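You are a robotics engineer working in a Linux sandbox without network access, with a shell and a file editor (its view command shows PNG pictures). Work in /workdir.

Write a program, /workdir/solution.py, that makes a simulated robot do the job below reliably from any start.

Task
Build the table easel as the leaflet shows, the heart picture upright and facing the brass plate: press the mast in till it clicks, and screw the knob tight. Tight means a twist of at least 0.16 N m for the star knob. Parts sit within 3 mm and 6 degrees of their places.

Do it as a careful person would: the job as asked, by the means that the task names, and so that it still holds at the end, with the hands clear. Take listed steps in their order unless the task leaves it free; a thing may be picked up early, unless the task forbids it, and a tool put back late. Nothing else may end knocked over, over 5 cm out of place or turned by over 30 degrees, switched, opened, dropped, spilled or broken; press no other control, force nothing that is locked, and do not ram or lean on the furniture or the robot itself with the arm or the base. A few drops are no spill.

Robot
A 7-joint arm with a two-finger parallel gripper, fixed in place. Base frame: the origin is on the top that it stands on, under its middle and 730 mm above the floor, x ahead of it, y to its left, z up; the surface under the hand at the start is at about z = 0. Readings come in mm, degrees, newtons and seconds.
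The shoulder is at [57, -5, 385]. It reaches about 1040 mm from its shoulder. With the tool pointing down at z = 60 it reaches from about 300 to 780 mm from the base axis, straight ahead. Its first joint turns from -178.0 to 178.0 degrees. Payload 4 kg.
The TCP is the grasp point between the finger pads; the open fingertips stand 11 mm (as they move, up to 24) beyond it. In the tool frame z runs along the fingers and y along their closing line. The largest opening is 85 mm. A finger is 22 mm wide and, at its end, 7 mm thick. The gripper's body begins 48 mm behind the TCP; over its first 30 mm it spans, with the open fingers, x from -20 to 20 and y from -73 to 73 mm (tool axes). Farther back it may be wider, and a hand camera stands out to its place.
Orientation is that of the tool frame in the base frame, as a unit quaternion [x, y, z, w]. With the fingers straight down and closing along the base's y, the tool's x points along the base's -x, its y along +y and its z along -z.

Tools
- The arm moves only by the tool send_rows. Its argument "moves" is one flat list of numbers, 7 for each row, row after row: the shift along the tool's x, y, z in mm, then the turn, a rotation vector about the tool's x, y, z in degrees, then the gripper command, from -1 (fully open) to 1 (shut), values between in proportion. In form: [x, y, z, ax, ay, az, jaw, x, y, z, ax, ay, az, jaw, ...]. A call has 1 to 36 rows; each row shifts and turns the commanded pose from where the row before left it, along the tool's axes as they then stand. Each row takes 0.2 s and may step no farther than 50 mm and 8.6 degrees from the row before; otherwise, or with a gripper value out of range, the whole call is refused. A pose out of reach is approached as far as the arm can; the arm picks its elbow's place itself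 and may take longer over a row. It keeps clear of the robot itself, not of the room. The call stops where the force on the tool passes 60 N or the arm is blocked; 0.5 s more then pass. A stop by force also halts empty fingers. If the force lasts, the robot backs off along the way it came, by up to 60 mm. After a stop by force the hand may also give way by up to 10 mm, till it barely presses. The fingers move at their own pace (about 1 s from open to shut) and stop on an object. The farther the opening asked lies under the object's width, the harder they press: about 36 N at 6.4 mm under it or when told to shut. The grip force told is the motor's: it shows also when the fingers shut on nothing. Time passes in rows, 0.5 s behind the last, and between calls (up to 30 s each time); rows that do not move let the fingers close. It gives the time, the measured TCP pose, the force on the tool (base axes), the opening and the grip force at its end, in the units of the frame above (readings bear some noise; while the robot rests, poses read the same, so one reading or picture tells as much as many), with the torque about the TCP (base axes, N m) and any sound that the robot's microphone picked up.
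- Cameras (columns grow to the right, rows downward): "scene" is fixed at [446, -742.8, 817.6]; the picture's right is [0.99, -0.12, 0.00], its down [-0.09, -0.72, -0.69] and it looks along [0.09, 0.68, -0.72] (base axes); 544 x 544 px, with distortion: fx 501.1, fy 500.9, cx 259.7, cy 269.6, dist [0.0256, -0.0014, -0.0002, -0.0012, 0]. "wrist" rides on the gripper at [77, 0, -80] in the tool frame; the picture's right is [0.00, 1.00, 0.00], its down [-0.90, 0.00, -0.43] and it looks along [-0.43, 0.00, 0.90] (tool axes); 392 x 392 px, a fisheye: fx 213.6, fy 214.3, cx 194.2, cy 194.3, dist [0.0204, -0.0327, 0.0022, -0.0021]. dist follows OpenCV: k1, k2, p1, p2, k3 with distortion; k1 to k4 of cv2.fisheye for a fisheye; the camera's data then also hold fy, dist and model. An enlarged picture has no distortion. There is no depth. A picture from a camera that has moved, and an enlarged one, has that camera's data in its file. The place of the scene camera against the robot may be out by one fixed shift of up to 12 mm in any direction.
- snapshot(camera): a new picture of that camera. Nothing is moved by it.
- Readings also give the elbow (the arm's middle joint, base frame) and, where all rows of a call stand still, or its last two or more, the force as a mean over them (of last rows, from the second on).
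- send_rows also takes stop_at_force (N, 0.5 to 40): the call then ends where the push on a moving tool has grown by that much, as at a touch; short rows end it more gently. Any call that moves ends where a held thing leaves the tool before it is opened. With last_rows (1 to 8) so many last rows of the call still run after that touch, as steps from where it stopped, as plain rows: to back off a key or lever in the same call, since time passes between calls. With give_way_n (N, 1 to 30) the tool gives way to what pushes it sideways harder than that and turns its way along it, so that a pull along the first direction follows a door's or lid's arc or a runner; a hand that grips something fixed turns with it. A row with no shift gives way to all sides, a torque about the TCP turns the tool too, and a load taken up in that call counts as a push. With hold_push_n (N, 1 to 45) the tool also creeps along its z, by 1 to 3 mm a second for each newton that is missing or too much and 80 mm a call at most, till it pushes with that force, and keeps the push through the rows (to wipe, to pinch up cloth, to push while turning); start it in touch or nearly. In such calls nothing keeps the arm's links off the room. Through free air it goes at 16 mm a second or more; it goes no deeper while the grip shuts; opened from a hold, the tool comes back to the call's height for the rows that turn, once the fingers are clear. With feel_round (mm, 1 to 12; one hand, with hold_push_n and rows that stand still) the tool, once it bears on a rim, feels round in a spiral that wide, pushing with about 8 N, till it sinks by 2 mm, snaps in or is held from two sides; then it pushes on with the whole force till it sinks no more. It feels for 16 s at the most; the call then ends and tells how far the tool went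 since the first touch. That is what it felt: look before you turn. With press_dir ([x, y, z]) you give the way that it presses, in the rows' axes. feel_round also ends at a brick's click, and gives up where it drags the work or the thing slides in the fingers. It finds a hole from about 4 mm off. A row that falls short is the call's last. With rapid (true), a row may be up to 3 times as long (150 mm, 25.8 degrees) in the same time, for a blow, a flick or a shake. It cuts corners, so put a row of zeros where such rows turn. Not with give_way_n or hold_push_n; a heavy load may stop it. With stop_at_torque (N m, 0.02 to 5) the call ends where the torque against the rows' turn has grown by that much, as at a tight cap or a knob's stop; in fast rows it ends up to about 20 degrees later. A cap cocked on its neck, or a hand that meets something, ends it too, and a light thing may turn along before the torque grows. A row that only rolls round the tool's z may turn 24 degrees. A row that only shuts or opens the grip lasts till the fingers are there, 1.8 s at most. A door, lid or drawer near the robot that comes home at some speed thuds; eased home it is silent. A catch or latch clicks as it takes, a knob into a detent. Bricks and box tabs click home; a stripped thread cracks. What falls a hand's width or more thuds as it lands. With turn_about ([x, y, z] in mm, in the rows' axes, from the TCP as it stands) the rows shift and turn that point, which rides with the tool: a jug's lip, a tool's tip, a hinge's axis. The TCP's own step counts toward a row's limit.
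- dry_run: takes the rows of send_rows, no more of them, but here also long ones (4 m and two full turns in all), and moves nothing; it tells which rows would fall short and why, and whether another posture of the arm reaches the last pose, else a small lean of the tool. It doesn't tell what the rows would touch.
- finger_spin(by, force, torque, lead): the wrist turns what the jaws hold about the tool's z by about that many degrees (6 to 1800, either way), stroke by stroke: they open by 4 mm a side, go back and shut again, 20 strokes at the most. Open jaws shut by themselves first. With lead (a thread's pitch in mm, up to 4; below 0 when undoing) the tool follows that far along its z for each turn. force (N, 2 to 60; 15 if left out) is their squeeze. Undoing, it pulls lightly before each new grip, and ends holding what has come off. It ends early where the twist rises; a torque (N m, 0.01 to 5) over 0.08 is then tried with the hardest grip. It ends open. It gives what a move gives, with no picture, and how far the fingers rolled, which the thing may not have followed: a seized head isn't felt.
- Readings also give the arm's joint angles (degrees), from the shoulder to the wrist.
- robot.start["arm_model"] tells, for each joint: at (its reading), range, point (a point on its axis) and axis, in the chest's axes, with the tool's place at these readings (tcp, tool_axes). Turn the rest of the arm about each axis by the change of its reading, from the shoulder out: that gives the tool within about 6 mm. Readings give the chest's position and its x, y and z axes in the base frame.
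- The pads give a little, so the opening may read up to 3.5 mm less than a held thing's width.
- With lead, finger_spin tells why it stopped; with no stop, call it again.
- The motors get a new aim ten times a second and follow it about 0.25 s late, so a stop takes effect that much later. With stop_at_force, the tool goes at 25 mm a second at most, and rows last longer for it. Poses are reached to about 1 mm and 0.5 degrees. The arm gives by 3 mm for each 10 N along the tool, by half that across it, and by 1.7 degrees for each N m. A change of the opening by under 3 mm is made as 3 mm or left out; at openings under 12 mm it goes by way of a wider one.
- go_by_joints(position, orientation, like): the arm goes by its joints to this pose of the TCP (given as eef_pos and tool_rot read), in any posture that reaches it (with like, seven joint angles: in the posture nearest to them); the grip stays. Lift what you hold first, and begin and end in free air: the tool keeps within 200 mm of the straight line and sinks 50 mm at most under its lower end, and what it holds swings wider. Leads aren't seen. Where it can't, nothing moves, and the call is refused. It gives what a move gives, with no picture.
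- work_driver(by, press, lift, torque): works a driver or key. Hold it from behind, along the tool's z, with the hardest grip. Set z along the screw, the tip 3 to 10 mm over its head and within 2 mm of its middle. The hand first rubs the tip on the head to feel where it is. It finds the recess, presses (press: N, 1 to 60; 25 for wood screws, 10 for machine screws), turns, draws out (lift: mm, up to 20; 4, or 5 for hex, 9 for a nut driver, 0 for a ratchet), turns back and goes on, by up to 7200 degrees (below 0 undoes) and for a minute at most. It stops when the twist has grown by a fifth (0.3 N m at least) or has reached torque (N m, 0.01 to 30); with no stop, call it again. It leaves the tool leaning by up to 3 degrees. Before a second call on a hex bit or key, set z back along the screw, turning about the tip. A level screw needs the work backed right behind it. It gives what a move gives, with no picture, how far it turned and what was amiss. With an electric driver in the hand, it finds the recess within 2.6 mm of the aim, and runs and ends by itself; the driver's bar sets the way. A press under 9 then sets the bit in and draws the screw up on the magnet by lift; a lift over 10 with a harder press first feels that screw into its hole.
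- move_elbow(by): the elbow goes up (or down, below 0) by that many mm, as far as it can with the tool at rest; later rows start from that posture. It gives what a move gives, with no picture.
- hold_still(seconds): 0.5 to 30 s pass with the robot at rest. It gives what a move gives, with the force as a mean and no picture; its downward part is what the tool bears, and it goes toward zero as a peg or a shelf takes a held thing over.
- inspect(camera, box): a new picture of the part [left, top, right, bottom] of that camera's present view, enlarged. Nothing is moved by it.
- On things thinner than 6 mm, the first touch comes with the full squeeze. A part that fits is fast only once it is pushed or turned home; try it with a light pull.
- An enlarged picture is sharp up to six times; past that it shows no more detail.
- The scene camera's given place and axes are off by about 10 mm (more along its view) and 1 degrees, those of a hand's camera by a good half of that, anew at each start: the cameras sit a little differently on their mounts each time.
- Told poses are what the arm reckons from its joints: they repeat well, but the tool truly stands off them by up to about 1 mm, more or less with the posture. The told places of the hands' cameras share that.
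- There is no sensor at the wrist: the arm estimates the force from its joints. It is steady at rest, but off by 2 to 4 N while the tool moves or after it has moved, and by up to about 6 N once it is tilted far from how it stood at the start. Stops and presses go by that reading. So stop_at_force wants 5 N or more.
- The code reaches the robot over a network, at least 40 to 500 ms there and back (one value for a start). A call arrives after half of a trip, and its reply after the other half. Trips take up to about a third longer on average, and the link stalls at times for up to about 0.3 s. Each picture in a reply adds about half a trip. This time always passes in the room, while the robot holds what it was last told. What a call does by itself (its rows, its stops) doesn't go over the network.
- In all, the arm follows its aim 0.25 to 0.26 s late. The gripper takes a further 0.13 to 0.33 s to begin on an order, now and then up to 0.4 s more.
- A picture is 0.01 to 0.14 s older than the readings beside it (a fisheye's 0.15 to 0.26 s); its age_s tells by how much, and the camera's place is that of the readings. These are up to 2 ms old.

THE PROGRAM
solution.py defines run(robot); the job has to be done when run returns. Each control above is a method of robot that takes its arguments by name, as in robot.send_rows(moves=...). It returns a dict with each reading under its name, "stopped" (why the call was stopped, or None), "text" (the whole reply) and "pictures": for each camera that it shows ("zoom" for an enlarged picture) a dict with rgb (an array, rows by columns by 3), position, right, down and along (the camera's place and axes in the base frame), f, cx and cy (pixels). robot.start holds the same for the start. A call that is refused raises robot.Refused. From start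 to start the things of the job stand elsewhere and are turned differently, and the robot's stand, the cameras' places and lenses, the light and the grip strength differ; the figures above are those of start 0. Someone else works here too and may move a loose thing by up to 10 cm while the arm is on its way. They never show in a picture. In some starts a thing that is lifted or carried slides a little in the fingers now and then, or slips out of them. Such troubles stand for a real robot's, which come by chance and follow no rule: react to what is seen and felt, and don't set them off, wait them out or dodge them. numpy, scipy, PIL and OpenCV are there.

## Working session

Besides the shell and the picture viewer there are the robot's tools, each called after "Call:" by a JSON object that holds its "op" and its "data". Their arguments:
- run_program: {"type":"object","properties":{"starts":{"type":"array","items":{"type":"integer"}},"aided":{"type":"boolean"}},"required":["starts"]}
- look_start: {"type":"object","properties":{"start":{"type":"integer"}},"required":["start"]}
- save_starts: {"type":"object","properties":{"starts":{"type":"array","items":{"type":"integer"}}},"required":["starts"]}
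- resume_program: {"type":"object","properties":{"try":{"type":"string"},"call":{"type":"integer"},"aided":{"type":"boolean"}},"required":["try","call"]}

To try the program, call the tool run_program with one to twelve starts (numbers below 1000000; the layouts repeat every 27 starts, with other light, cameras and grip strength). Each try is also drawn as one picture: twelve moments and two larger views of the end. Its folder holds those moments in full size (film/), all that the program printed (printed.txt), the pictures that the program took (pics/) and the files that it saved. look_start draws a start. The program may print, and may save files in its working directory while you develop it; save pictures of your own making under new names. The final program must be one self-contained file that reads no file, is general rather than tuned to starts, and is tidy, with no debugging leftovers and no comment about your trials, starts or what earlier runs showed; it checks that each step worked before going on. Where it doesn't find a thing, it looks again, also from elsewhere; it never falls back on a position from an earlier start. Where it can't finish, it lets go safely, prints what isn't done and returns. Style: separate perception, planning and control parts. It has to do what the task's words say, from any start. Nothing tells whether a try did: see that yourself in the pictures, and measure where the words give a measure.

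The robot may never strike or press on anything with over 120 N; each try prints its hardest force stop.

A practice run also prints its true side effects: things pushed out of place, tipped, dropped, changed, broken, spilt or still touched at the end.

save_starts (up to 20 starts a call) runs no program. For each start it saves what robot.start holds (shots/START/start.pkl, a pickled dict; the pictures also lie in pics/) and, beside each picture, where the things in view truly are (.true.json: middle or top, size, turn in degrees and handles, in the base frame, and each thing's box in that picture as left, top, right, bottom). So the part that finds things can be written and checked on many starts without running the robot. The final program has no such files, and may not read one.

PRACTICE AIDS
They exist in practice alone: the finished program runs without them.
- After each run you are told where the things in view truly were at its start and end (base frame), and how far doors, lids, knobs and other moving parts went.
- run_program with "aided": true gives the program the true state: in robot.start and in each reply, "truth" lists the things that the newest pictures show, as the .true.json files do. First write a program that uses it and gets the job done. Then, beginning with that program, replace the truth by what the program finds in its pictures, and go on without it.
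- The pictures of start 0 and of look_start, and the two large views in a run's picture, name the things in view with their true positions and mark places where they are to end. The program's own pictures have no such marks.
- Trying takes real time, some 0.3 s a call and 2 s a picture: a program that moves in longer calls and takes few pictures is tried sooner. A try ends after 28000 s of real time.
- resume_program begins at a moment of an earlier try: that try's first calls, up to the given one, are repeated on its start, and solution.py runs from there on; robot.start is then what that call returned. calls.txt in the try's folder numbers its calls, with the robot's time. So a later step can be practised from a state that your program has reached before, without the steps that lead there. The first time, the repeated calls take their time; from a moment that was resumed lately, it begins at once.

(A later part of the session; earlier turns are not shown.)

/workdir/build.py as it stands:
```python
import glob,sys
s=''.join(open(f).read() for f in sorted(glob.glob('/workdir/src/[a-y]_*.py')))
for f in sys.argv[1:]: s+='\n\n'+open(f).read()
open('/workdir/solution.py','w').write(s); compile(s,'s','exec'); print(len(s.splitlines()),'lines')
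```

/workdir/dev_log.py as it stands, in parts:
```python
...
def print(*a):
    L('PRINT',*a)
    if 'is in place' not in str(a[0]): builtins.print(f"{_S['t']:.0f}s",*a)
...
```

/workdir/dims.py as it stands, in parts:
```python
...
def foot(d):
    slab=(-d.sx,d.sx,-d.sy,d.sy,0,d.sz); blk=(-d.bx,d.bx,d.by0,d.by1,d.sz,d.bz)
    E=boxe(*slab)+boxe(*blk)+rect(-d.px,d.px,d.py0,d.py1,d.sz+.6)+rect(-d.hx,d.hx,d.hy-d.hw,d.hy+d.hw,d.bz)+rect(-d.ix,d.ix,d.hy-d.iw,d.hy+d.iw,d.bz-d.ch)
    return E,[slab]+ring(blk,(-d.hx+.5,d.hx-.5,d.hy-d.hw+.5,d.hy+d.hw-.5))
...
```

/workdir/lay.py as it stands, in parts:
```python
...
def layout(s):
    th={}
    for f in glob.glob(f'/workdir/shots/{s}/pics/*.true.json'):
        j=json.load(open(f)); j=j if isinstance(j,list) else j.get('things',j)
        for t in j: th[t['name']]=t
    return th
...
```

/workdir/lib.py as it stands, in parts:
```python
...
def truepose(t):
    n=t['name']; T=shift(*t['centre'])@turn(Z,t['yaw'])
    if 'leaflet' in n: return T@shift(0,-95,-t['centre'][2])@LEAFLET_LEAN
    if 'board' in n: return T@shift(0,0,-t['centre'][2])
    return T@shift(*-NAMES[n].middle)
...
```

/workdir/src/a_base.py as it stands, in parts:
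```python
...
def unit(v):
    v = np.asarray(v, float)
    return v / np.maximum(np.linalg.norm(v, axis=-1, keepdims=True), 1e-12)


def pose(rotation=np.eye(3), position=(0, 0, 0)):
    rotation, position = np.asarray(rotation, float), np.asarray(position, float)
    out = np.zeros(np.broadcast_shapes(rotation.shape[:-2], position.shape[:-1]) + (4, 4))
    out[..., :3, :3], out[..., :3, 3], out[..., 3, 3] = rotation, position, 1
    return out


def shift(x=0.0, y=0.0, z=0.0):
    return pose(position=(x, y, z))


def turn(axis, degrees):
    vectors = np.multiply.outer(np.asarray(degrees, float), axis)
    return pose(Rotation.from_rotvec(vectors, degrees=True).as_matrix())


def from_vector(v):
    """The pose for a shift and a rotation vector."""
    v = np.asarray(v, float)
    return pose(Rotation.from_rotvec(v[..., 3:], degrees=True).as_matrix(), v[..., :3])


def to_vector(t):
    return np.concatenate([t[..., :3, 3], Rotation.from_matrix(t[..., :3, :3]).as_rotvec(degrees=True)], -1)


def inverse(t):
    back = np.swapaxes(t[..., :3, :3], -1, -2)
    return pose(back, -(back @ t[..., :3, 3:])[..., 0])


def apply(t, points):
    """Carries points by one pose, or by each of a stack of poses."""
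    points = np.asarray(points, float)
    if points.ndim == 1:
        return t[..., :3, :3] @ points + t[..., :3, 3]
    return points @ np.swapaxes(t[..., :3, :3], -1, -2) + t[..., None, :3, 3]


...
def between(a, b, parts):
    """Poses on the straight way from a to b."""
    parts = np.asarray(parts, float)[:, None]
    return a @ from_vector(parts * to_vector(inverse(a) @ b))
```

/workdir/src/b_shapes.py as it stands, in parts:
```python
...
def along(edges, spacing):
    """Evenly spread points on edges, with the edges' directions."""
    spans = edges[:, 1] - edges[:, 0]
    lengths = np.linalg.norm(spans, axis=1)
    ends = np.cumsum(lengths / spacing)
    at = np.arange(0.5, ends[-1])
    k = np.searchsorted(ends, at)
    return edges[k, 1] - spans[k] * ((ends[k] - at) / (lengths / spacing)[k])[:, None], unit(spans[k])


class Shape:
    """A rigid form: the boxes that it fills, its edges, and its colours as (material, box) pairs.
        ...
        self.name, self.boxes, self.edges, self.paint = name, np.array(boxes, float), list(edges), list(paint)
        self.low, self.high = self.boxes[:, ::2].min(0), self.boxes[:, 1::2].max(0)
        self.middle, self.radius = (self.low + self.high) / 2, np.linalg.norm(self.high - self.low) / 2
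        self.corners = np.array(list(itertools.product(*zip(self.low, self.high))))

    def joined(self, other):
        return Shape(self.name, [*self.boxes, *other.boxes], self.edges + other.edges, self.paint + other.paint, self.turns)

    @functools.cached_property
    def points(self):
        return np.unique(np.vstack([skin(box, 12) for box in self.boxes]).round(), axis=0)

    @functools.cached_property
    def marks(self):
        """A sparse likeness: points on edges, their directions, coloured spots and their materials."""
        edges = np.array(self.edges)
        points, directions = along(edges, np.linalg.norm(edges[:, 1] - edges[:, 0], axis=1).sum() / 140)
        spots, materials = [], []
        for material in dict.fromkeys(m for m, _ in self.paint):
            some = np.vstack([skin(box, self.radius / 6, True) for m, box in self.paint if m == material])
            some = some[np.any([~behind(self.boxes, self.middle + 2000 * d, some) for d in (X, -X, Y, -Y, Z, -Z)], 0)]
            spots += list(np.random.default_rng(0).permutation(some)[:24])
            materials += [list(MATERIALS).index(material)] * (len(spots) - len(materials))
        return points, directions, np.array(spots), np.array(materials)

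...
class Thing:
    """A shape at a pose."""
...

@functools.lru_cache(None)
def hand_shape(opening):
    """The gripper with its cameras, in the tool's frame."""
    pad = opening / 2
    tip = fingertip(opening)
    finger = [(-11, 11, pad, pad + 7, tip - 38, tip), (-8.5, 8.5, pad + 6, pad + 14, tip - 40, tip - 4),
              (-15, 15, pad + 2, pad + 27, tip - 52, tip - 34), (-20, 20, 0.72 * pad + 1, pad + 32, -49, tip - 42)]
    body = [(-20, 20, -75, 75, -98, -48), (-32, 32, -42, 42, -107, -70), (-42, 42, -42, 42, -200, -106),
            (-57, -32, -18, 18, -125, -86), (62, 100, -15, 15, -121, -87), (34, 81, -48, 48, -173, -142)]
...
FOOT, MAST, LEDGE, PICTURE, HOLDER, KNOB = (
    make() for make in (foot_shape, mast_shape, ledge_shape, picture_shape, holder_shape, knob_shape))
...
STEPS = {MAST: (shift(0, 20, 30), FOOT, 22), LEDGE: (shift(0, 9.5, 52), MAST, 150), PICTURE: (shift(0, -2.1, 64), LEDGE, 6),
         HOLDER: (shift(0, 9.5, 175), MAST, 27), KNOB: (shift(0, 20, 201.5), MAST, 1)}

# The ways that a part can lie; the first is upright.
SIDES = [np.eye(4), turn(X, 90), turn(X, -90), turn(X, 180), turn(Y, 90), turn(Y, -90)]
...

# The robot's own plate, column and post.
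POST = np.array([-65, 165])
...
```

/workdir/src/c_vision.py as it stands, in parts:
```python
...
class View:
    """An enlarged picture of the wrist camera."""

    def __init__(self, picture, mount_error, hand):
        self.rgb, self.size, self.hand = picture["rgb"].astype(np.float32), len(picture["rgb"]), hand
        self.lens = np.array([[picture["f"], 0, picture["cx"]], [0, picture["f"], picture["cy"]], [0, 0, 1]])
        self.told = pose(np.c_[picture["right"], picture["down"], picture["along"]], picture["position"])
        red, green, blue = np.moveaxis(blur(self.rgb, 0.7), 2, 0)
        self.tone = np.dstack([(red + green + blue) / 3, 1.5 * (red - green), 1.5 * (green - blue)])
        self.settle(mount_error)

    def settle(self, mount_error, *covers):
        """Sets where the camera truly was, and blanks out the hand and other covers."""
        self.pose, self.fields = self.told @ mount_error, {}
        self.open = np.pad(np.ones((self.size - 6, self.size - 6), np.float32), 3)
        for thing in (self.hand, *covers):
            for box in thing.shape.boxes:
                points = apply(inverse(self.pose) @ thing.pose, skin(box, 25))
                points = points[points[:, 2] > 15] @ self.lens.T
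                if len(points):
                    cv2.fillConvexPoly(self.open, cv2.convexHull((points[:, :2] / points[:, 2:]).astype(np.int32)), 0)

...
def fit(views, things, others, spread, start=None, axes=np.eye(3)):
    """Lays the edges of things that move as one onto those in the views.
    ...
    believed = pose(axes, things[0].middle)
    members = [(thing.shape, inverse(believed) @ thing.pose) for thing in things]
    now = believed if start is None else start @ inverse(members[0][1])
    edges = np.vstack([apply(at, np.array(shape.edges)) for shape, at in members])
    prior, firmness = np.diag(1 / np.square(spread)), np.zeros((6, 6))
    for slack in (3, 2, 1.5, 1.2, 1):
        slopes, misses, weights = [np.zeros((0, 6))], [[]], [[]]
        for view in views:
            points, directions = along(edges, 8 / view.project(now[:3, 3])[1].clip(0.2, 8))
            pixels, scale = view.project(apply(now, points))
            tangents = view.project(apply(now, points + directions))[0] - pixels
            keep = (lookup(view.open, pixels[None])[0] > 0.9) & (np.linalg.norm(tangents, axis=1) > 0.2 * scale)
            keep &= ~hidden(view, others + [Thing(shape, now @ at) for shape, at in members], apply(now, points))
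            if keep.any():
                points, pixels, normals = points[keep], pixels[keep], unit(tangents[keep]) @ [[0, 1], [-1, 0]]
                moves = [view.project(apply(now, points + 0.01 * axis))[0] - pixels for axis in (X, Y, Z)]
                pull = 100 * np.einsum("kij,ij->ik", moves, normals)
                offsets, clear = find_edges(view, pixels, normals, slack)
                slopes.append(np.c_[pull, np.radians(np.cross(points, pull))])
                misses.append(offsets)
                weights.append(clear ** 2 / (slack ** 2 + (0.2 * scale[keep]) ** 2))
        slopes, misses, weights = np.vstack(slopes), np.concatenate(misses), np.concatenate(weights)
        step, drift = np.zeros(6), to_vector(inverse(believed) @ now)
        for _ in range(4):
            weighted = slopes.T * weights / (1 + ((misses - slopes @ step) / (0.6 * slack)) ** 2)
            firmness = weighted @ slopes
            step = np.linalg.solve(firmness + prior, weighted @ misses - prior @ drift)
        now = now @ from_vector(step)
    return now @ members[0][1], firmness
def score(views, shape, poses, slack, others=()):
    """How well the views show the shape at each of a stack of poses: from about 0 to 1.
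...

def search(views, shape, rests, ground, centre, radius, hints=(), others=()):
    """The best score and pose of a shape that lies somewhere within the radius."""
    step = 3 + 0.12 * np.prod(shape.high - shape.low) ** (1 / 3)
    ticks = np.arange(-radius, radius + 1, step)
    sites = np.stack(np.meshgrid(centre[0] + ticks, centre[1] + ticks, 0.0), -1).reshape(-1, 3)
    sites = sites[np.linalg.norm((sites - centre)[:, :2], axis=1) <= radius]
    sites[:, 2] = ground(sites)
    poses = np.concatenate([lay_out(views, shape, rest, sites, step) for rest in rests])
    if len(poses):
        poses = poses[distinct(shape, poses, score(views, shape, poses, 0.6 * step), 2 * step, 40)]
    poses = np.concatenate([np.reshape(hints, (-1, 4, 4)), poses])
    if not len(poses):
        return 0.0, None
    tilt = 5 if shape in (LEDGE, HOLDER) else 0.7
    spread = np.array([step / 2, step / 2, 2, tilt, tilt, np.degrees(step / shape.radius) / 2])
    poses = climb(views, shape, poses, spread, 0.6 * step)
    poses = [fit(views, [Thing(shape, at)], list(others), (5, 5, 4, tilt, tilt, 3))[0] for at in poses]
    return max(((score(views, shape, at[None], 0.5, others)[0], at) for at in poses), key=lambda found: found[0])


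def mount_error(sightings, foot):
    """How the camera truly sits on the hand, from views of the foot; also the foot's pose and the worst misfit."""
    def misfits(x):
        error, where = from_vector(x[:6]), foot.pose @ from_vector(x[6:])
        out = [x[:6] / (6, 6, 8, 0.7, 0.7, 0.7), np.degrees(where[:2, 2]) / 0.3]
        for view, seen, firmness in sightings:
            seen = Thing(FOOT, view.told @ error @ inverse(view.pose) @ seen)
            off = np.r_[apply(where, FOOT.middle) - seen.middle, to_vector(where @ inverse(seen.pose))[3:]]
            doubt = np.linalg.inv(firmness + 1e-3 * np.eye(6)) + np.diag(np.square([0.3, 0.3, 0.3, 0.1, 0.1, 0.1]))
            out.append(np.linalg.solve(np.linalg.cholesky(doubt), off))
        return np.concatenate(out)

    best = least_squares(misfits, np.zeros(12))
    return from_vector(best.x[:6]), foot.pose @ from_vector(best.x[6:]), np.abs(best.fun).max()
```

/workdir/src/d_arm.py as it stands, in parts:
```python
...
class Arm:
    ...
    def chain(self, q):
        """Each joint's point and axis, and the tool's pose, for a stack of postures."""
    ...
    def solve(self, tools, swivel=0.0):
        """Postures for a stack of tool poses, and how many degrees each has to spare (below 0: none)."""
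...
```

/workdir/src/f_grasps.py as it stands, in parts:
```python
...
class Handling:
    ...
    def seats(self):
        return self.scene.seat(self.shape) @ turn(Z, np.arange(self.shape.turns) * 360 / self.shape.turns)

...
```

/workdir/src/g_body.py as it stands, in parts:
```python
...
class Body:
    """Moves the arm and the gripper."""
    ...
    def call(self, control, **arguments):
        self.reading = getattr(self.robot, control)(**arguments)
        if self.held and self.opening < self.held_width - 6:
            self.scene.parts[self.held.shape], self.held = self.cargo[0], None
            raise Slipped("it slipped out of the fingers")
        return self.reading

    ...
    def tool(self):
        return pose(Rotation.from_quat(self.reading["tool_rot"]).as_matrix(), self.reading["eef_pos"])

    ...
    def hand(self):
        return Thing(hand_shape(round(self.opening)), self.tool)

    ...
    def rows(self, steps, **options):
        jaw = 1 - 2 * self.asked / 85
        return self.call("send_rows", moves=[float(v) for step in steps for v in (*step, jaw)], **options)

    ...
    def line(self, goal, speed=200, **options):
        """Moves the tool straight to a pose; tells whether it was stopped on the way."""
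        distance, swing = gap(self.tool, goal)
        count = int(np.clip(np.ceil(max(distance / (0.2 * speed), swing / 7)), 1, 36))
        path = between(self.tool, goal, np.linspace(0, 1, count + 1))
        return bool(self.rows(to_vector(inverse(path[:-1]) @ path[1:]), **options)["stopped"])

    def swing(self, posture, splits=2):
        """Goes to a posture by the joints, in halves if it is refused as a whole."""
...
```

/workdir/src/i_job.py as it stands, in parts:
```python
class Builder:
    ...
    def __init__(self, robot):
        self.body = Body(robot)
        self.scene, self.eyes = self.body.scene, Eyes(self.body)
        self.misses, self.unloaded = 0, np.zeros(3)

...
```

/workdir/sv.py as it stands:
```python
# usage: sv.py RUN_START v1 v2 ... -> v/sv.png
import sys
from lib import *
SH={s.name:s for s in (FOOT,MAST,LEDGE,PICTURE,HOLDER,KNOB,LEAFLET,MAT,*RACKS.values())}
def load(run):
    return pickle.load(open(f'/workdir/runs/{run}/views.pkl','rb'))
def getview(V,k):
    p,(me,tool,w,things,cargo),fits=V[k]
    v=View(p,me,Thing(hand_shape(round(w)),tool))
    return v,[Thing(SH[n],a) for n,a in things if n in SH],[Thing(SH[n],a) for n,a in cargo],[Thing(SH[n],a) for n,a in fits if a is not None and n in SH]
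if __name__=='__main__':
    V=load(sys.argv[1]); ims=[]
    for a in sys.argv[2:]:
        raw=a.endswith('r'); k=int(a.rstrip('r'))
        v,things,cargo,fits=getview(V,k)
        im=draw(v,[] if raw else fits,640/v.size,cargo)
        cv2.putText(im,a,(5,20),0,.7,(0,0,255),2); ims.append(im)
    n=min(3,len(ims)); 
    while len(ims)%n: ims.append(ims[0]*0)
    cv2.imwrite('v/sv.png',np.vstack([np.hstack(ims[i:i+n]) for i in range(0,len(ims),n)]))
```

```bash
cd /workdir && cat > dev_track.py <<'EOF'
def run(robot):
    np.set_printoptions(precision=2,suppress=True,linewidth=200)
    b=Body(robot); f=open('log.txt','w')
    def L(*a): print(*a,file=f,flush=True)
    b.line(shift(z=max(0,350-b.tool[2,3]))@b.tool)
    for pos,yaw,lean,sw in (((554,0,350),20,15,0),((500,-80,330),120,10,50)):
        T=shift(*pos)@turn(Z,yaw)@turn(Y,180+lean); q=b.arm.solve(T[None],sw)[0][0]; b.swing(q); C=b.arm.chain(q[None])[2][0]
        def rep(tag): L(f"{tag:14s}",(b.tool-C)[:3,3],to_vector(b.tool@inverse(C))[3:],b.force,np.array(b.reading['torque']))
        def mv(d,n,**k):
            nonlocal C
            G=shift(*d)@C; P=between(C,G,np.linspace(0,1,n+1)); b.rows(to_vector(inverse(P[:-1])@P[1:]),**k); C=G; rep(f"{d} {n}")
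        def hold(t=.5): b.call('hold_still',seconds=t); rep('  hold')
        rep('swing'); hold(); hold(2)
        mv((0,0,-60),2); hold(); hold(2)
        for _ in range(3): mv((0,0,-10),2)
        hold()
        for d in ((.5,0,0),(.5,0,0),(0,.5,0),(0,.5,0),(-1,-1,0)): mv(d,1)
        hold()
        for _ in range(3): mv((0,0,-10),2)
        mv((0,0,-30),6,stop_at_force=9); mv((0,0,-30),6,stop_at_force=9); hold()
        mv((0,0,10),2); mv((0,0,-10),2); mv((0,0,-10),2); mv((0,0,170),5)
        mv((0,0,-40),8,give_way_n=2);mv((0,0,-40),8,give_way_n=4)
        mv((0,0,80),3)
EOF
python3 build.py dev_track.py
```

```text
1493 lines
```

Call:
{"op": "run_program", "data": {"starts": [13], "aided": true}}

```text
start 13: the program ran to its end; ended at 85 s after 59 calls; force stops 0; side effects: none; picture: runs/014_start13/film.png
truly, at the start (base frame, mm): easel foot middle [628.0, 83.0, 26.0], turned -176.0 degrees; easel ledge middle [412.0, -61.0, 18.0], turned -27.0 degrees; heart picture middle [869.0, 210.0, 68.0], turned 46.0 degrees; top holder middle [721.0, 237.0, 18.0], turned -21.0 degrees; easel mast middle [485.0, -164.0, 95.0], turned 54.0 degrees; star knob middle [370.0, -133.0, 20.0], turned -180.0 degrees; mast board middle [406.0, -145.0, 17.0], turned 54.0 degrees
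truly, at the end (base frame, mm): easel foot middle [628.0, 83.0, 26.0], turned -176.0 degrees; easel ledge middle [412.0, -61.0, 18.0], turned -27.0 degrees; heart picture middle [869.0, 210.0, 68.0], turned 46.0 degrees; top holder middle [721.0, 237.0, 18.0], turned -21.0 degrees; easel mast middle [485.0, -164.0, 95.0], turned 54.0 degrees; star knob middle [370.0, -133.0, 20.0], turned -180.0 degrees; mast board middle [406.0, -145.0, 17.0], turned 54.0 degrees; easel leaflet middle [398.0, 239.0, 133.0], turned 47.0 degrees
```

```bash
cd /workdir && cat runs/014_start13/log.txt
```

```text
swing          [0.1 0.6 0.2] [-0.06  0.05 -0.12] [-0.4 -1.  -0.1] [ 0.24 -0.17 -0.06]
  hold         [0.  0.1 0.4] [-0.06  0.03 -0.14] [-0.5 -1.   0.1] [ 0.23 -0.2  -0.07]
  hold         [0.  0.1 0.3] [-0.06  0.05 -0.12] [-0.5 -1.1  0.1] [ 0.26 -0.2  -0.07]
(0, 0, -60) 2  [-0.4 -0.2 -0.7] [-0.08  0.16 -0.12] [-0.4  0.2  1. ] [ 0.07 -0.14  0.07]
  hold         [-0.4 -0.1 -0.4] [-0.06  0.03 -0.14] [-0.4  0.2  0.6] [ 0.05 -0.12  0.09]
  hold         [-0.4 -0.1 -0.5] [-0.06  0.05 -0.12] [-0.4  0.2  0.6] [ 0.07 -0.13  0.09]
(0, 0, -10) 2  [ 0.3 -0.1 -0. ] [ 0.03  0.18 -0.14] [-1.  -0.1  0.8] [ 0.13 -0.07  0.21]
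(0, 0, -10) 2  [ 0.1  0.  -0.2] [ 0.03  0.18 -0.14] [-1.2  0.1  1. ] [ 0.05 -0.24  0.24]
(0, 0, -10) 2  [ 0.2 -0.1 -0.3] [ 0.03  0.18 -0.14] [-1.   1.3  1.9] [-0.12 -0.21  0.07]
  hold         [0.  0.1 0.2] [-0.06  0.03 -0.14] [-0.9  1.2  1.9] [-0.12 -0.21  0.08]
(0.5, 0, 0) 1  [-0.6  0.1  0.1] [-0.06  0.05 -0.12] [-1.1  1.2  2. ] [-0.12 -0.21  0.07]
(0.5, 0, 0) 1  [ 0.  -0.6  0.1] [ 0.03  0.18 -0.14] [-1.1  1.2  1.7] [-0.11 -0.16  0.11]
(0, 0.5, 0) 1  [0.4 0.3 0.2] [-0.06  0.05 -0.12] [-1.5  1.9  1.1] [-0.22 -0.22  0.14]
(0, 0.5, 0) 1  [ 0.4 -0.3  0.1] [-0.06  0.05 -0.12] [-1.5  1.6  1.3] [-0.2  -0.22  0.12]
(-1, -1, 0) 1  [ 0.2  0.1 -0. ] [-0.06  0.03 -0.14] [-1.2  1.8  0.9] [-0.22 -0.14  0.12]
  hold         [ 0.1  0.2 -0. ] [-0.06  0.05 -0.12] [-1.1  1.8  0.9] [-0.2  -0.16  0.11]
(0, 0, -10) 2  [ 0.1 -0.3 -0.5] [ 0.03  0.18 -0.14] [0.8 0.9 3. ] [0.03 0.07 0.16]
(0, 0, -10) 2  [ 0.3 -0.  -0.3] [ 0.03  0.18 -0.14] [-0.7  0.6  2.1] [ 0.05 -0.14  0.31]
(0, 0, -10) 2  [ 0.6 -0.  -0.4] [ 0.03  0.18 -0.14] [-0.2 -0.5  2. ] [ 0.16 -0.04  0.39]
(0, 0, -30) 6  [0.5 0.  0.2] [ 0.03  0.18 -0.14] [0.5 0.1 2.7] [-0.03 -0.04  0.12]
(0, 0, -30) 6  [ 0.7 -0.2  0.3] [ 0.03  0.18 -0.14] [-0.6  1.   0.8] [-0.1  -0.09  0.07]
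  hold         [ 0.7 -0.2  0.6] [-0.06  0.03 -0.14] [-0.8  1.3  0.7] [-0.12 -0.11  0.11]
(0, 0, 10) 2   [ 0.5 -0.1  0.3] [-0.06  0.03 -0.14] [ 0.5 -0.1  1. ] [ 0.14  0.11 -0.19]
(0, 0, -10) 2  [0.6 0.2 0.1] [ 0.03  0.18 -0.14] [-1.  -0.4  1.1] [ 0.13 -0.08  0.16]
(0, 0, -10) 2  [0.6 0.  0.5] [ 0.03  0.18 -0.14] [-1.1 -0.5  1. ] [ 0.02 -0.01  0.07]
(0, 0, 170) 5  [0.4 0.5 0.6] [-0.06  0.03 -0.14] [-1.9 -1.5 -0.4] [ 0.28 -0.32 -0.12]
(0, 0, -40) 8  [ 1.   0.3 -0.1] [-1.14  0.93  0.92] [ 0.5 -0.9  1.1] [0.16 0.24 0.12]
(0, 0, -40) 8  [-0.5 -0.5  0.1] [-0.81  0.41  0.91] [ 0.1 -1.4  1.6] [ 0.21 -0.06  0.07]
(0, 0, 80) 3   [0.3 0.8 1. ] [-0.77  0.17  0.89] [-3.4 -0.3  1.1] [ 0.08 -0.67 -0.09]
swing          [0.1 0.5 0.6] [-0.01  0.07  0.02] [-1.3  1.8  0.5] [-0.1   0.11  0.02]
  hold         [0.2 0.5 0.5] [-0.01  0.07  0.02] [-1.   1.9  0.6] [-0.1   0.12  0.01]
  hold         [0.2 0.5 0.6] [-0.01  0.07  0.02] [-1.3  1.9  0.4] [-0.09  0.09  0.02]
(0, 0, -60) 2  [-0.1  0.5 -0.5] [-0.06  0.23  0.01] [-0.5  0.6  0.3] [-0.08 -0.12  0.03]
  hold         [ 0.   0.4 -0. ] [-0.01  0.07  0.02] [-0.6  0.5 -0.1] [-0.1  -0.15  0.03]
  hold         [ 0.   0.4 -0. ] [-0.01  0.07  0.02] [-0.5  0.5 -0.2] [-0.09 -0.13  0.02]
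(0, 0, -10) 2  [-0.3 -0.6  0.2] [-0.06  0.23  0.01] [-2.3  1.1 -1.5] [-0.19 -0.31  0.21]
(0, 0, -10) 2  [0.3 0.4 0.3] [0.04 0.17 0.01] [-1.9  2.5  0.5] [-0.22 -0.25 -0.04]
(0, 0, -10) 2  [-0.2  0.3  0.2] [-0.01  0.07  0.02] [-0.5  0.9  0.6] [ 0.01 -0.04 -0.11]
  hold         [-0.2  0.4  0.5] [-0.01  0.07  0.02] [-0.7  0.8  0.5] [ 0.03 -0.08 -0.11]
(0.5, 0, 0) 1  [0.2 0.2 0.5] [-0.01  0.07  0.02] [-1.3  1.4  0.7] [-0.04 -0.07 -0.08]
(0.5, 0, 0) 1  [-0.3  0.2  0.4] [-0.01  0.07  0.02] [-1.3  1.4  0.9] [-0.04 -0.1  -0.08]
(0, 0.5, 0) 1  [0.  0.5 0.3] [-0.01  0.07  0.02] [-1.9  1.2  1.3] [ 0.02 -0.18 -0.08]
(0, 0.5, 0) 1  [-0.1 -0.1  0.2] [-0.01  0.07  0.02] [-2.   1.3  1.2] [ 0.   -0.2  -0.07]
(-1, -1, 0) 1  [-0.6  0.5  0.2] [-0.01  0.07  0.02] [-1.5  1.9  1.1] [-0.1  -0.14 -0.06]
  hold         [-0.6  0.5  0.2] [-0.01  0.07  0.02] [-1.5  1.9  1.1] [-0.11 -0.15 -0.07]
(0, 0, -10) 2  [-0.7 -0.1  0.7] [-0.01  0.07  0.02] [-1.3  2.3  1.4] [-0.31 -0.17  0.16]
(0, 0, -10) 2  [-0.7 -0.3  0.3] [0.04 0.17 0.01] [-0.9  1.4  0.4] [-0.12 -0.23  0.2 ]
(0, 0, -10) 2  [-0.2 -0.2  0.3] [0.04 0.17 0.01] [-1.6  0.2  0.4] [ 0.19 -0.21  0.08]
(0, 0, -30) 6  [-0.2 -0.   0.6] [0.04 0.17 0.01] [-0.5  2.1  0.4] [-0.27  0.04  0.21]
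(0, 0, -30) 6  [-0.6  0.6  0.3] [0.04 0.17 0.01] [0.6 0.8 0.3] [0.12 0.21 0.15]
  hold         [-0.6  0.7  0.6] [-0.01  0.07  0.02] [0.6 0.8 0.3] [0.1  0.21 0.14]
(0, 0, 10) 2   [-0.9  0.6  0.6] [0.04 0.17 0.01] [ 0.   0.  -0.5] [ 0.04 -0.02  0.14]
(0, 0, -10) 2  [-0.5  0.9 -0. ] [-0.01  0.07  0.02] [-0.6  0.2 -0.2] [-0.08 -0.25  0.26]
(0, 0, -10) 2  [-0.6  0.5  0.5] [0.04 0.17 0.01] [-0.8  0.8 -0.6] [-0.06 -0.2   0.19]
(0, 0, 170) 5  [-1.3  0.2  1.1] [ 0.03 -0.08  0.03] [-2.   0.3 -1.7] [-0.02 -0.25  0.11]
(0, 0, -40) 8  [-1.   0.5  0.9] [0.04 0.17 0.01] [0.5 1.1 1.4] [-0.07 -0.02  0.06]
(0, 0, -40) 8  [-1.1  0.7  1. ] [-0.14 -0.38  0.05] [-0.3  2.   0.9] [-0.13  0.    0.13]
(0, 0, 80) 3   [-1.9  1.8  1.9] [-0.2  -0.48  0.05] [-2.   2.5 -0.7] [-0.28 -0.24  0.26]
```

```bash
cd /workdir && cat > ed.py <<'EOF'
def sub(f,a,b,n=1):
    p=f'/workdir/{f}'; s=open(p).read(); assert s.count(a)>=1,(f,a); assert n==0 or s.count(a)==n,(f,a,s.count(a)); open(p,'w').write(s.replace(a,b))
def subdef(f,start,end,b):
    p=f'/workdir/{f}'; s=open(p).read(); assert s.count(start)==1,(f,start,s.count(start)); i=s.index(start); j=s.index(end,i+len(start)) if end else len(s); open(p,'w').write(s[:i]+b+s[j:])
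EOF
cat > e1.py <<'EOF'
from ed import *
B,C,E,G,H,I='src/b_shapes.py','src/c_vision.py','src/e_scene.py','src/g_body.py','src/h_eyes.py','src/i_job.py'
sub(B,'''"""Evenly spread points on edges, with the edges' directions."""''','''"""Evenly spread points on edges, with the directions and the indices of their edges."""''')
sub(B,"[:, None], unit(spans[k])\n","[:, None], unit(spans[k]), k\n")
sub(B,"points, directions = along(edges, np.linalg","points, directions, _ = along(edges, np.linalg")
subdef(B,"    def joined(self, other):","    @functools.cached_property\n    def points",'''    def joined(self, other, offset=(0, 0, 0)):
        """This shape with another one fixed to it."""
        sides = np.repeat(offset, 2)
        return Shape(self.name, [*self.boxes, *(other.boxes + sides)], self.edges + [e + offset for e in other.edges],
                     self.paint + [(material, box + sides) for material, box in other.paint], self.turns)

''')
sub(B,"# The ways that a part can lie;",'''
@functools.lru_cache(None)
def easel_shape(*parts):
    """The foot with these parts in their seats."""
    return easel_shape(*parts[:-1]).joined(parts[-1], STEPS[parts[-1]][0][:3, 3]) if parts else FOOT


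# The ways that a part can lie;''')
sub(B,"# The robot's own plate, column and post.",'''# What lies behind the table, in the frame of the leaflet's front edge.
WALL = Shape("wall", [(-1500, 1500, 390, 900, -700, 1500)])

# The robot's own plate, column and post.''')
sub(C,"def __init__(self, picture, mount_error, hand):","def __init__(self, picture, hand, mount):")
sub(C,'''        self.told = pose(np.c_[picture["right"], picture["down"], picture["along"]], picture["position"])\n''','')
sub(C,"self.settle(mount_error)","self.settle(mount)")
sub(C,'''    def settle(self, mount_error, *covers):
        """Sets where the camera truly was, and blanks out the hand and other covers."""
        self.pose, self.fields = self.told @ mount_error, {}''','''    def settle(self, mount, *covers):
        """Sets how the camera sat on the hand, and blanks out the hand and other covers."""
        self.pose, self.fields = self.hand.pose @ mount, {}''')
sub(C,"points, directions = along(edges, 8 /","points, directions, owners = along(edges, 8 /")
sub(C,"weights.append(clear ** 2 / (slack ** 2 + (0.2 * scale[keep]) ** 2))",'''shared = np.bincount(owners[keep])[owners[keep]] * (0.05 + (0.12 * scale[keep]) ** 2)
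                weights.append(clear ** 2 / (slack ** 2 + shared))''')
subdef(C,"def search(views","    step = 3",'''def search(views, shape, rests, ground, centre, radius, hints=(), others=(), tilt=0.7, sag=3):
    """The best score and pose of a shape that lies somewhere within the radius, give or take a tilt and a sag."""
''')
sub(C,"    tilt = 5 if shape in (LEDGE, HOLDER) else 0.7\n","    tilt = 5 if shape in (LEDGE, HOLDER) else tilt\n")
sub(C,"[step / 2, step / 2, 2, tilt","[step / 2, step / 2, sag / 1.5, tilt")
sub(C,"(5, 5, 4, tilt, tilt, 3)","(5, 5, sag, tilt, tilt, 3)")
subdef(C,"def mount_error(",None,'''def true_mount(told, sightings, foot):
    """How the camera truly sits on the hand, from views of the foot; also the foot's pose and the worst misfit."""
    def misfits(x):
        mount, where = told @ from_vector(x[:6]), foot.pose @ from_vector(x[6:])
        out = [x[:6] / (6, 6, 8, 0.7, 0.7, 0.7), where[2, 3:], np.degrees(where[:2, 2]) / 0.1]
        for view, seen, firmness in sightings:
            seen = Thing(FOOT, view.hand.pose @ mount @ inverse(view.pose) @ seen)
            off = np.r_[apply(where, FOOT.middle) - seen.middle, to_vector(where @ inverse(seen.pose))[3:]]
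            doubt = np.linalg.inv(firmness + 1e-3 * np.eye(6)) + np.diag(np.square([0.4, 0.4, 0.4, 0.1, 0.1, 0.1]))
            out.append(np.linalg.solve(np.linalg.cholesky(doubt), off))
        return np.concatenate(out)

    best = least_squares(misfits, np.zeros(12))
    return told @ from_vector(best.x[:6]), foot.pose @ from_vector(best.x[6:]), np.abs(best.fun).max()
''')
EOF
python3 e1.py && cat > t4.py <<'EOF'
from sv import *
from lay import layout
def told_mount(s):
    st=pickle.load(open(f'shots/{s}/start.pkl','rb')); c=st['pictures']['wrist']
    return inverse(pose(Rotation.from_quat(st['tool_rot']).as_matrix(),st['eef_pos']))@pose(np.c_[c['right'],c['down'],c['along']],c['position'])
for s in (0,13,22):
    V=load(f'013_start{s}'); M=told_mount(s); F=truepose(layout(s)['easel foot'])
    ks=[k for k in range(len(V)) if any(n=='foot' for n,_ in V[k][2]) and V[k][0]['f']>0 and k>7]
    mk=lambda k,M:View(V[k][0],Thing(hand_shape(round(V[k][1][2])),V[k][1][1]),M)
    S=[]
    for k in ks[:4]:
        v=mk(k,M); m,at=search([v],FOOT,SIDES[:1],lambda p:0,apply(F,FOOT.middle),50); S.append((v,*fit([v],[Thing(FOOT,at)],[],(10,10,10,3,3,3))))
    M2,F2,mis=true_mount(M,S,Thing(FOOT,at)); print(s,ks,to_vector(inverse(M)@M2),to_vector(inverse(F)@F2),mis)
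    for k in ks[:12]:
        v=mk(k,M2); things=[Thing(SH[n],a) for n,a in V[k][1][3] if n in SH]; cargo=[Thing(SH[n],a) for n,a in V[k][1][4]]
        seated=[t.shape for t in things if t.shape in STEPS and np.linalg.norm((t.middle-F[:3,3])[:2])<30]; seated=[h for h in STEPS if h in seated]
        E=easel_shape(*seated)
        at,_=fit([v],[Thing(E,F2)],cargo,(1,1,.4,.08,.08,.3)); m,at2=search([v],E,SIDES[:1],lambda p:0,F2[:3,3],50,(),cargo,.1,.6)
        print(' ',k,len(seated),[c.shape.name for c in cargo],to_vector(inverse(F2)@at),score([v],E,at[None],.5,cargo),'|',to_vector(inverse(F2)@at2),round(m,2))
EOF
export OMP_NUM_THREADS=1 OPENBLAS_NUM_THREADS=1; python3 t4.py
```

```text
0 [8, 9, 10, 11, 15, 16, 21, 22, 27, 29, 31, 33, 35, 37, 39, 41] [-3.72 -5.27  1.33 -0.02  0.4  -0.27] [-0.23 -0.23 -0.35 -0.05 -0.01  0.25] 1.2182666263105544
  8 0 [] [-0.13 -0.09  0.   -0.    0.01 -0.04] [0.29] | [-0.27  0.11  0.62  0.18  0.03 -0.03] 0.3
  9 0 [] [ 0.12 -0.13  0.04 -0.02 -0.    0.08] [0.41] | [ 0.1   0.03 -0.18  0.21 -0.    0.06] 0.4
  10 0 [] [ 0.08  0.12 -0.02  0.   -0.01 -0.05] [0.24] | [ 0.23  0.23  0.46  0.09 -0.05 -0.09] 0.25
  11 0 [] [-0.14  0.08 -0.1  -0.    0.01 -0.01] [0.36] | [-0.19  0.14  0.01  0.2  -0.    0.02] 0.36
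  15 0 ['mast'] [-0.05 -0.5  -0.05 -0.02  0.01 -0.02] [0.38] | [-0.09 -0.41 -0.03  0.12  0.09  0.03] 0.37
  16 1 [] [-0.14 -0.38  0.    0.02  0.05  0.06] [0.4] | [-0.2  -0.25  0.68  0.24  0.1   0.17] 0.39
  21 1 ['ledge'] [ 0.03  0.15 -0.38  0.    0.    0.01] [0.28] | [-0.06  0.26 -0.25  0.09  0.05  0.02] 0.28
  22 2 [] [ 0.11 -0.01  0.01  0.02 -0.02  0.13] [0.32] | [-0.12  0.2   0.19  0.21  0.03  0.15] 0.32
  27 2 ['picture'] [ 0.08 -0.37  0.1   0.   -0.03 -0.01] [0.26] | [ 0.18 -0.23  0.41  0.29 -0.13  0.08] 0.26
  29 2 ['picture'] [-0.27  0.12  0.3  -0.01 -0.03  0.16] [0.24] | [-0.2   0.19 -0.03  0.13 -0.21  0.24] 0.24
  31 2 ['picture'] [ 0.61 -0.72 -0.09 -0.01 -0.03 -0.05] [0.26] | [ 0.42 -0.9  -0.2   0.16  0.02 -1.01] 0.27
  33 2 ['picture'] [ 0.18 -0.41 -0.2   0.01 -0.02 -0.05] [0.28] | [ 0.22 -0.45 -0.63  0.2  -0.27 -0.56] 0.3
13 [8, 9, 10, 11, 15, 16, 21, 23] [-1.59 -0.54  7.5   0.03  0.02 -0.04] [ 0.07 -0.44  0.12 -0.03  0.   -0.05] 1.3823808420738404
  8 0 [] [ 0.17  0.    0.01 -0.    0.01 -0.02] [0.26] | [ 0.15  0.03 -0.04  0.03  0.09 -0.03] 0.26
  9 0 [] [ 0.12 -0.01  0.04  0.   -0.01 -0.02] [0.31] | [ 0.01 -0.05 -0.18 -0.02  0.15 -0.  ] 0.3
  10 0 [] [-0.26  0.06  0.27 -0.02  0.    0.02] [0.4] | [-0.31 -0.05  0.53 -0.12  0.06  0.  ] 0.4
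  11 0 [] [ 0.16  0.06  0.01  0.02 -0.01 -0.03] [0.4] | [ 0.12 -0.22 -0.24 -0.1  -0.05 -0.15] 0.4
  15 0 ['mast'] [-0.82 -0.28  0.14 -0.   -0.01  0.03] [0.27] | [-0.98 -0.3  -0.13  0.    0.    0.11] 0.24
  16 1 [] [ 0.21 -0.23 -0.11  0.02  0.01  0.08] [0.28] | [ 0.1  -0.17 -0.2   0.05  0.08  0.12] 0.28
  21 1 ['ledge'] [ 0.34 -0.2  -0.47  0.02 -0.    0.12] [0.31] | [ 0.29 -0.35 -0.75 -0.11 -0.11  0.19] 0.3
  23 1 ['ledge'] [-0.13 -0.39 -0.36  0.03  0.    0.11] [0.31] | [-0.14 -0.27 -0.31  0.15  0.06  0.12] 0.32
22 [8, 9, 10, 11, 15, 16, 24, 25, 30, 32, 34, 36, 38, 39, 40, 44, 46, 48, 50, 52] [-0.8  -1.77  1.88 -0.43 -0.54 -0.76] [ 0.1   0.35  0.04 -0.03 -0.05  0.25] 2.2186394090569146
  8 0 [] [ 0.32  0.03  0.18 -0.    0.01  0.1 ] [0.33] | [ 0.33 -0.09 -0.47 -0.09  0.26  0.23] 0.33
  9 0 [] [ 0.   -0.3   0.06 -0.01 -0.01 -0.26] [0.28] | [-0.09 -0.15  0.26  0.18  0.33 -0.36] 0.28
  10 0 [] [-0.89  0.46 -0.05 -0.01  0.    0.02] [0.32] | [-0.89  0.49 -0.18 -0.05  0.07  0.03] 0.31
  11 0 [] [ 0.56 -0.26 -0.31  0.01 -0.03  0.14] [0.32] | [ 0.51 -0.38 -0.49 -0.1  -0.02  0.17] 0.32
  15 0 ['mast'] [-0.42 -0.03 -0.06  0.    0.01  0.15] [0.39] | [-0.48 -0.06 -0.09 -0.07  0.11  0.17] 0.39
  16 1 [] [-0.78 -0.   -0.5  -0.1   0.04  0.06] [0.37] | [-0.67 -0.07 -0.77 -0.07 -0.01  0.05] 0.37
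  24 1 ['ledge'] [ 0.04 -0.77 -0.19 -0.   -0.    0.04] [0.28] | [ 0.14 -0.66 -0.57  0.16  0.06  0.12] 0.27
  25 2 [] [-0.99 -0.53 -0.71 -0.03 -0.01  0.25] [0.34] | [-0.55 -0.39 -1.16  0.13 -0.07  0.3 ] 0.33
  30 2 ['picture'] [-1.13 -0.74 -0.1   0.02  0.01  0.28] [0.26] | [-1.27 -0.74 -0.69 -0.01  0.28  0.46] 0.26
  32 2 ['picture'] [-1.17 -0.38 -0.1   0.03 -0.    0.33] [0.27] | [-1.35 -0.35 -0.19  0.02  0.2   0.51] 0.27
  34 2 ['picture'] [-0.93 -0.62 -0.07  0.02  0.01  0.33] [0.26] | [-0.97 -0.58 -0.54  0.05  0.22  0.63] 0.26
  36 2 ['picture'] [-1.21 -0.87 -0.14  0.    0.01  0.13] [0.23] | [-1.19 -1.1  -0.37 -0.19  0.03  0.34] 0.23
```

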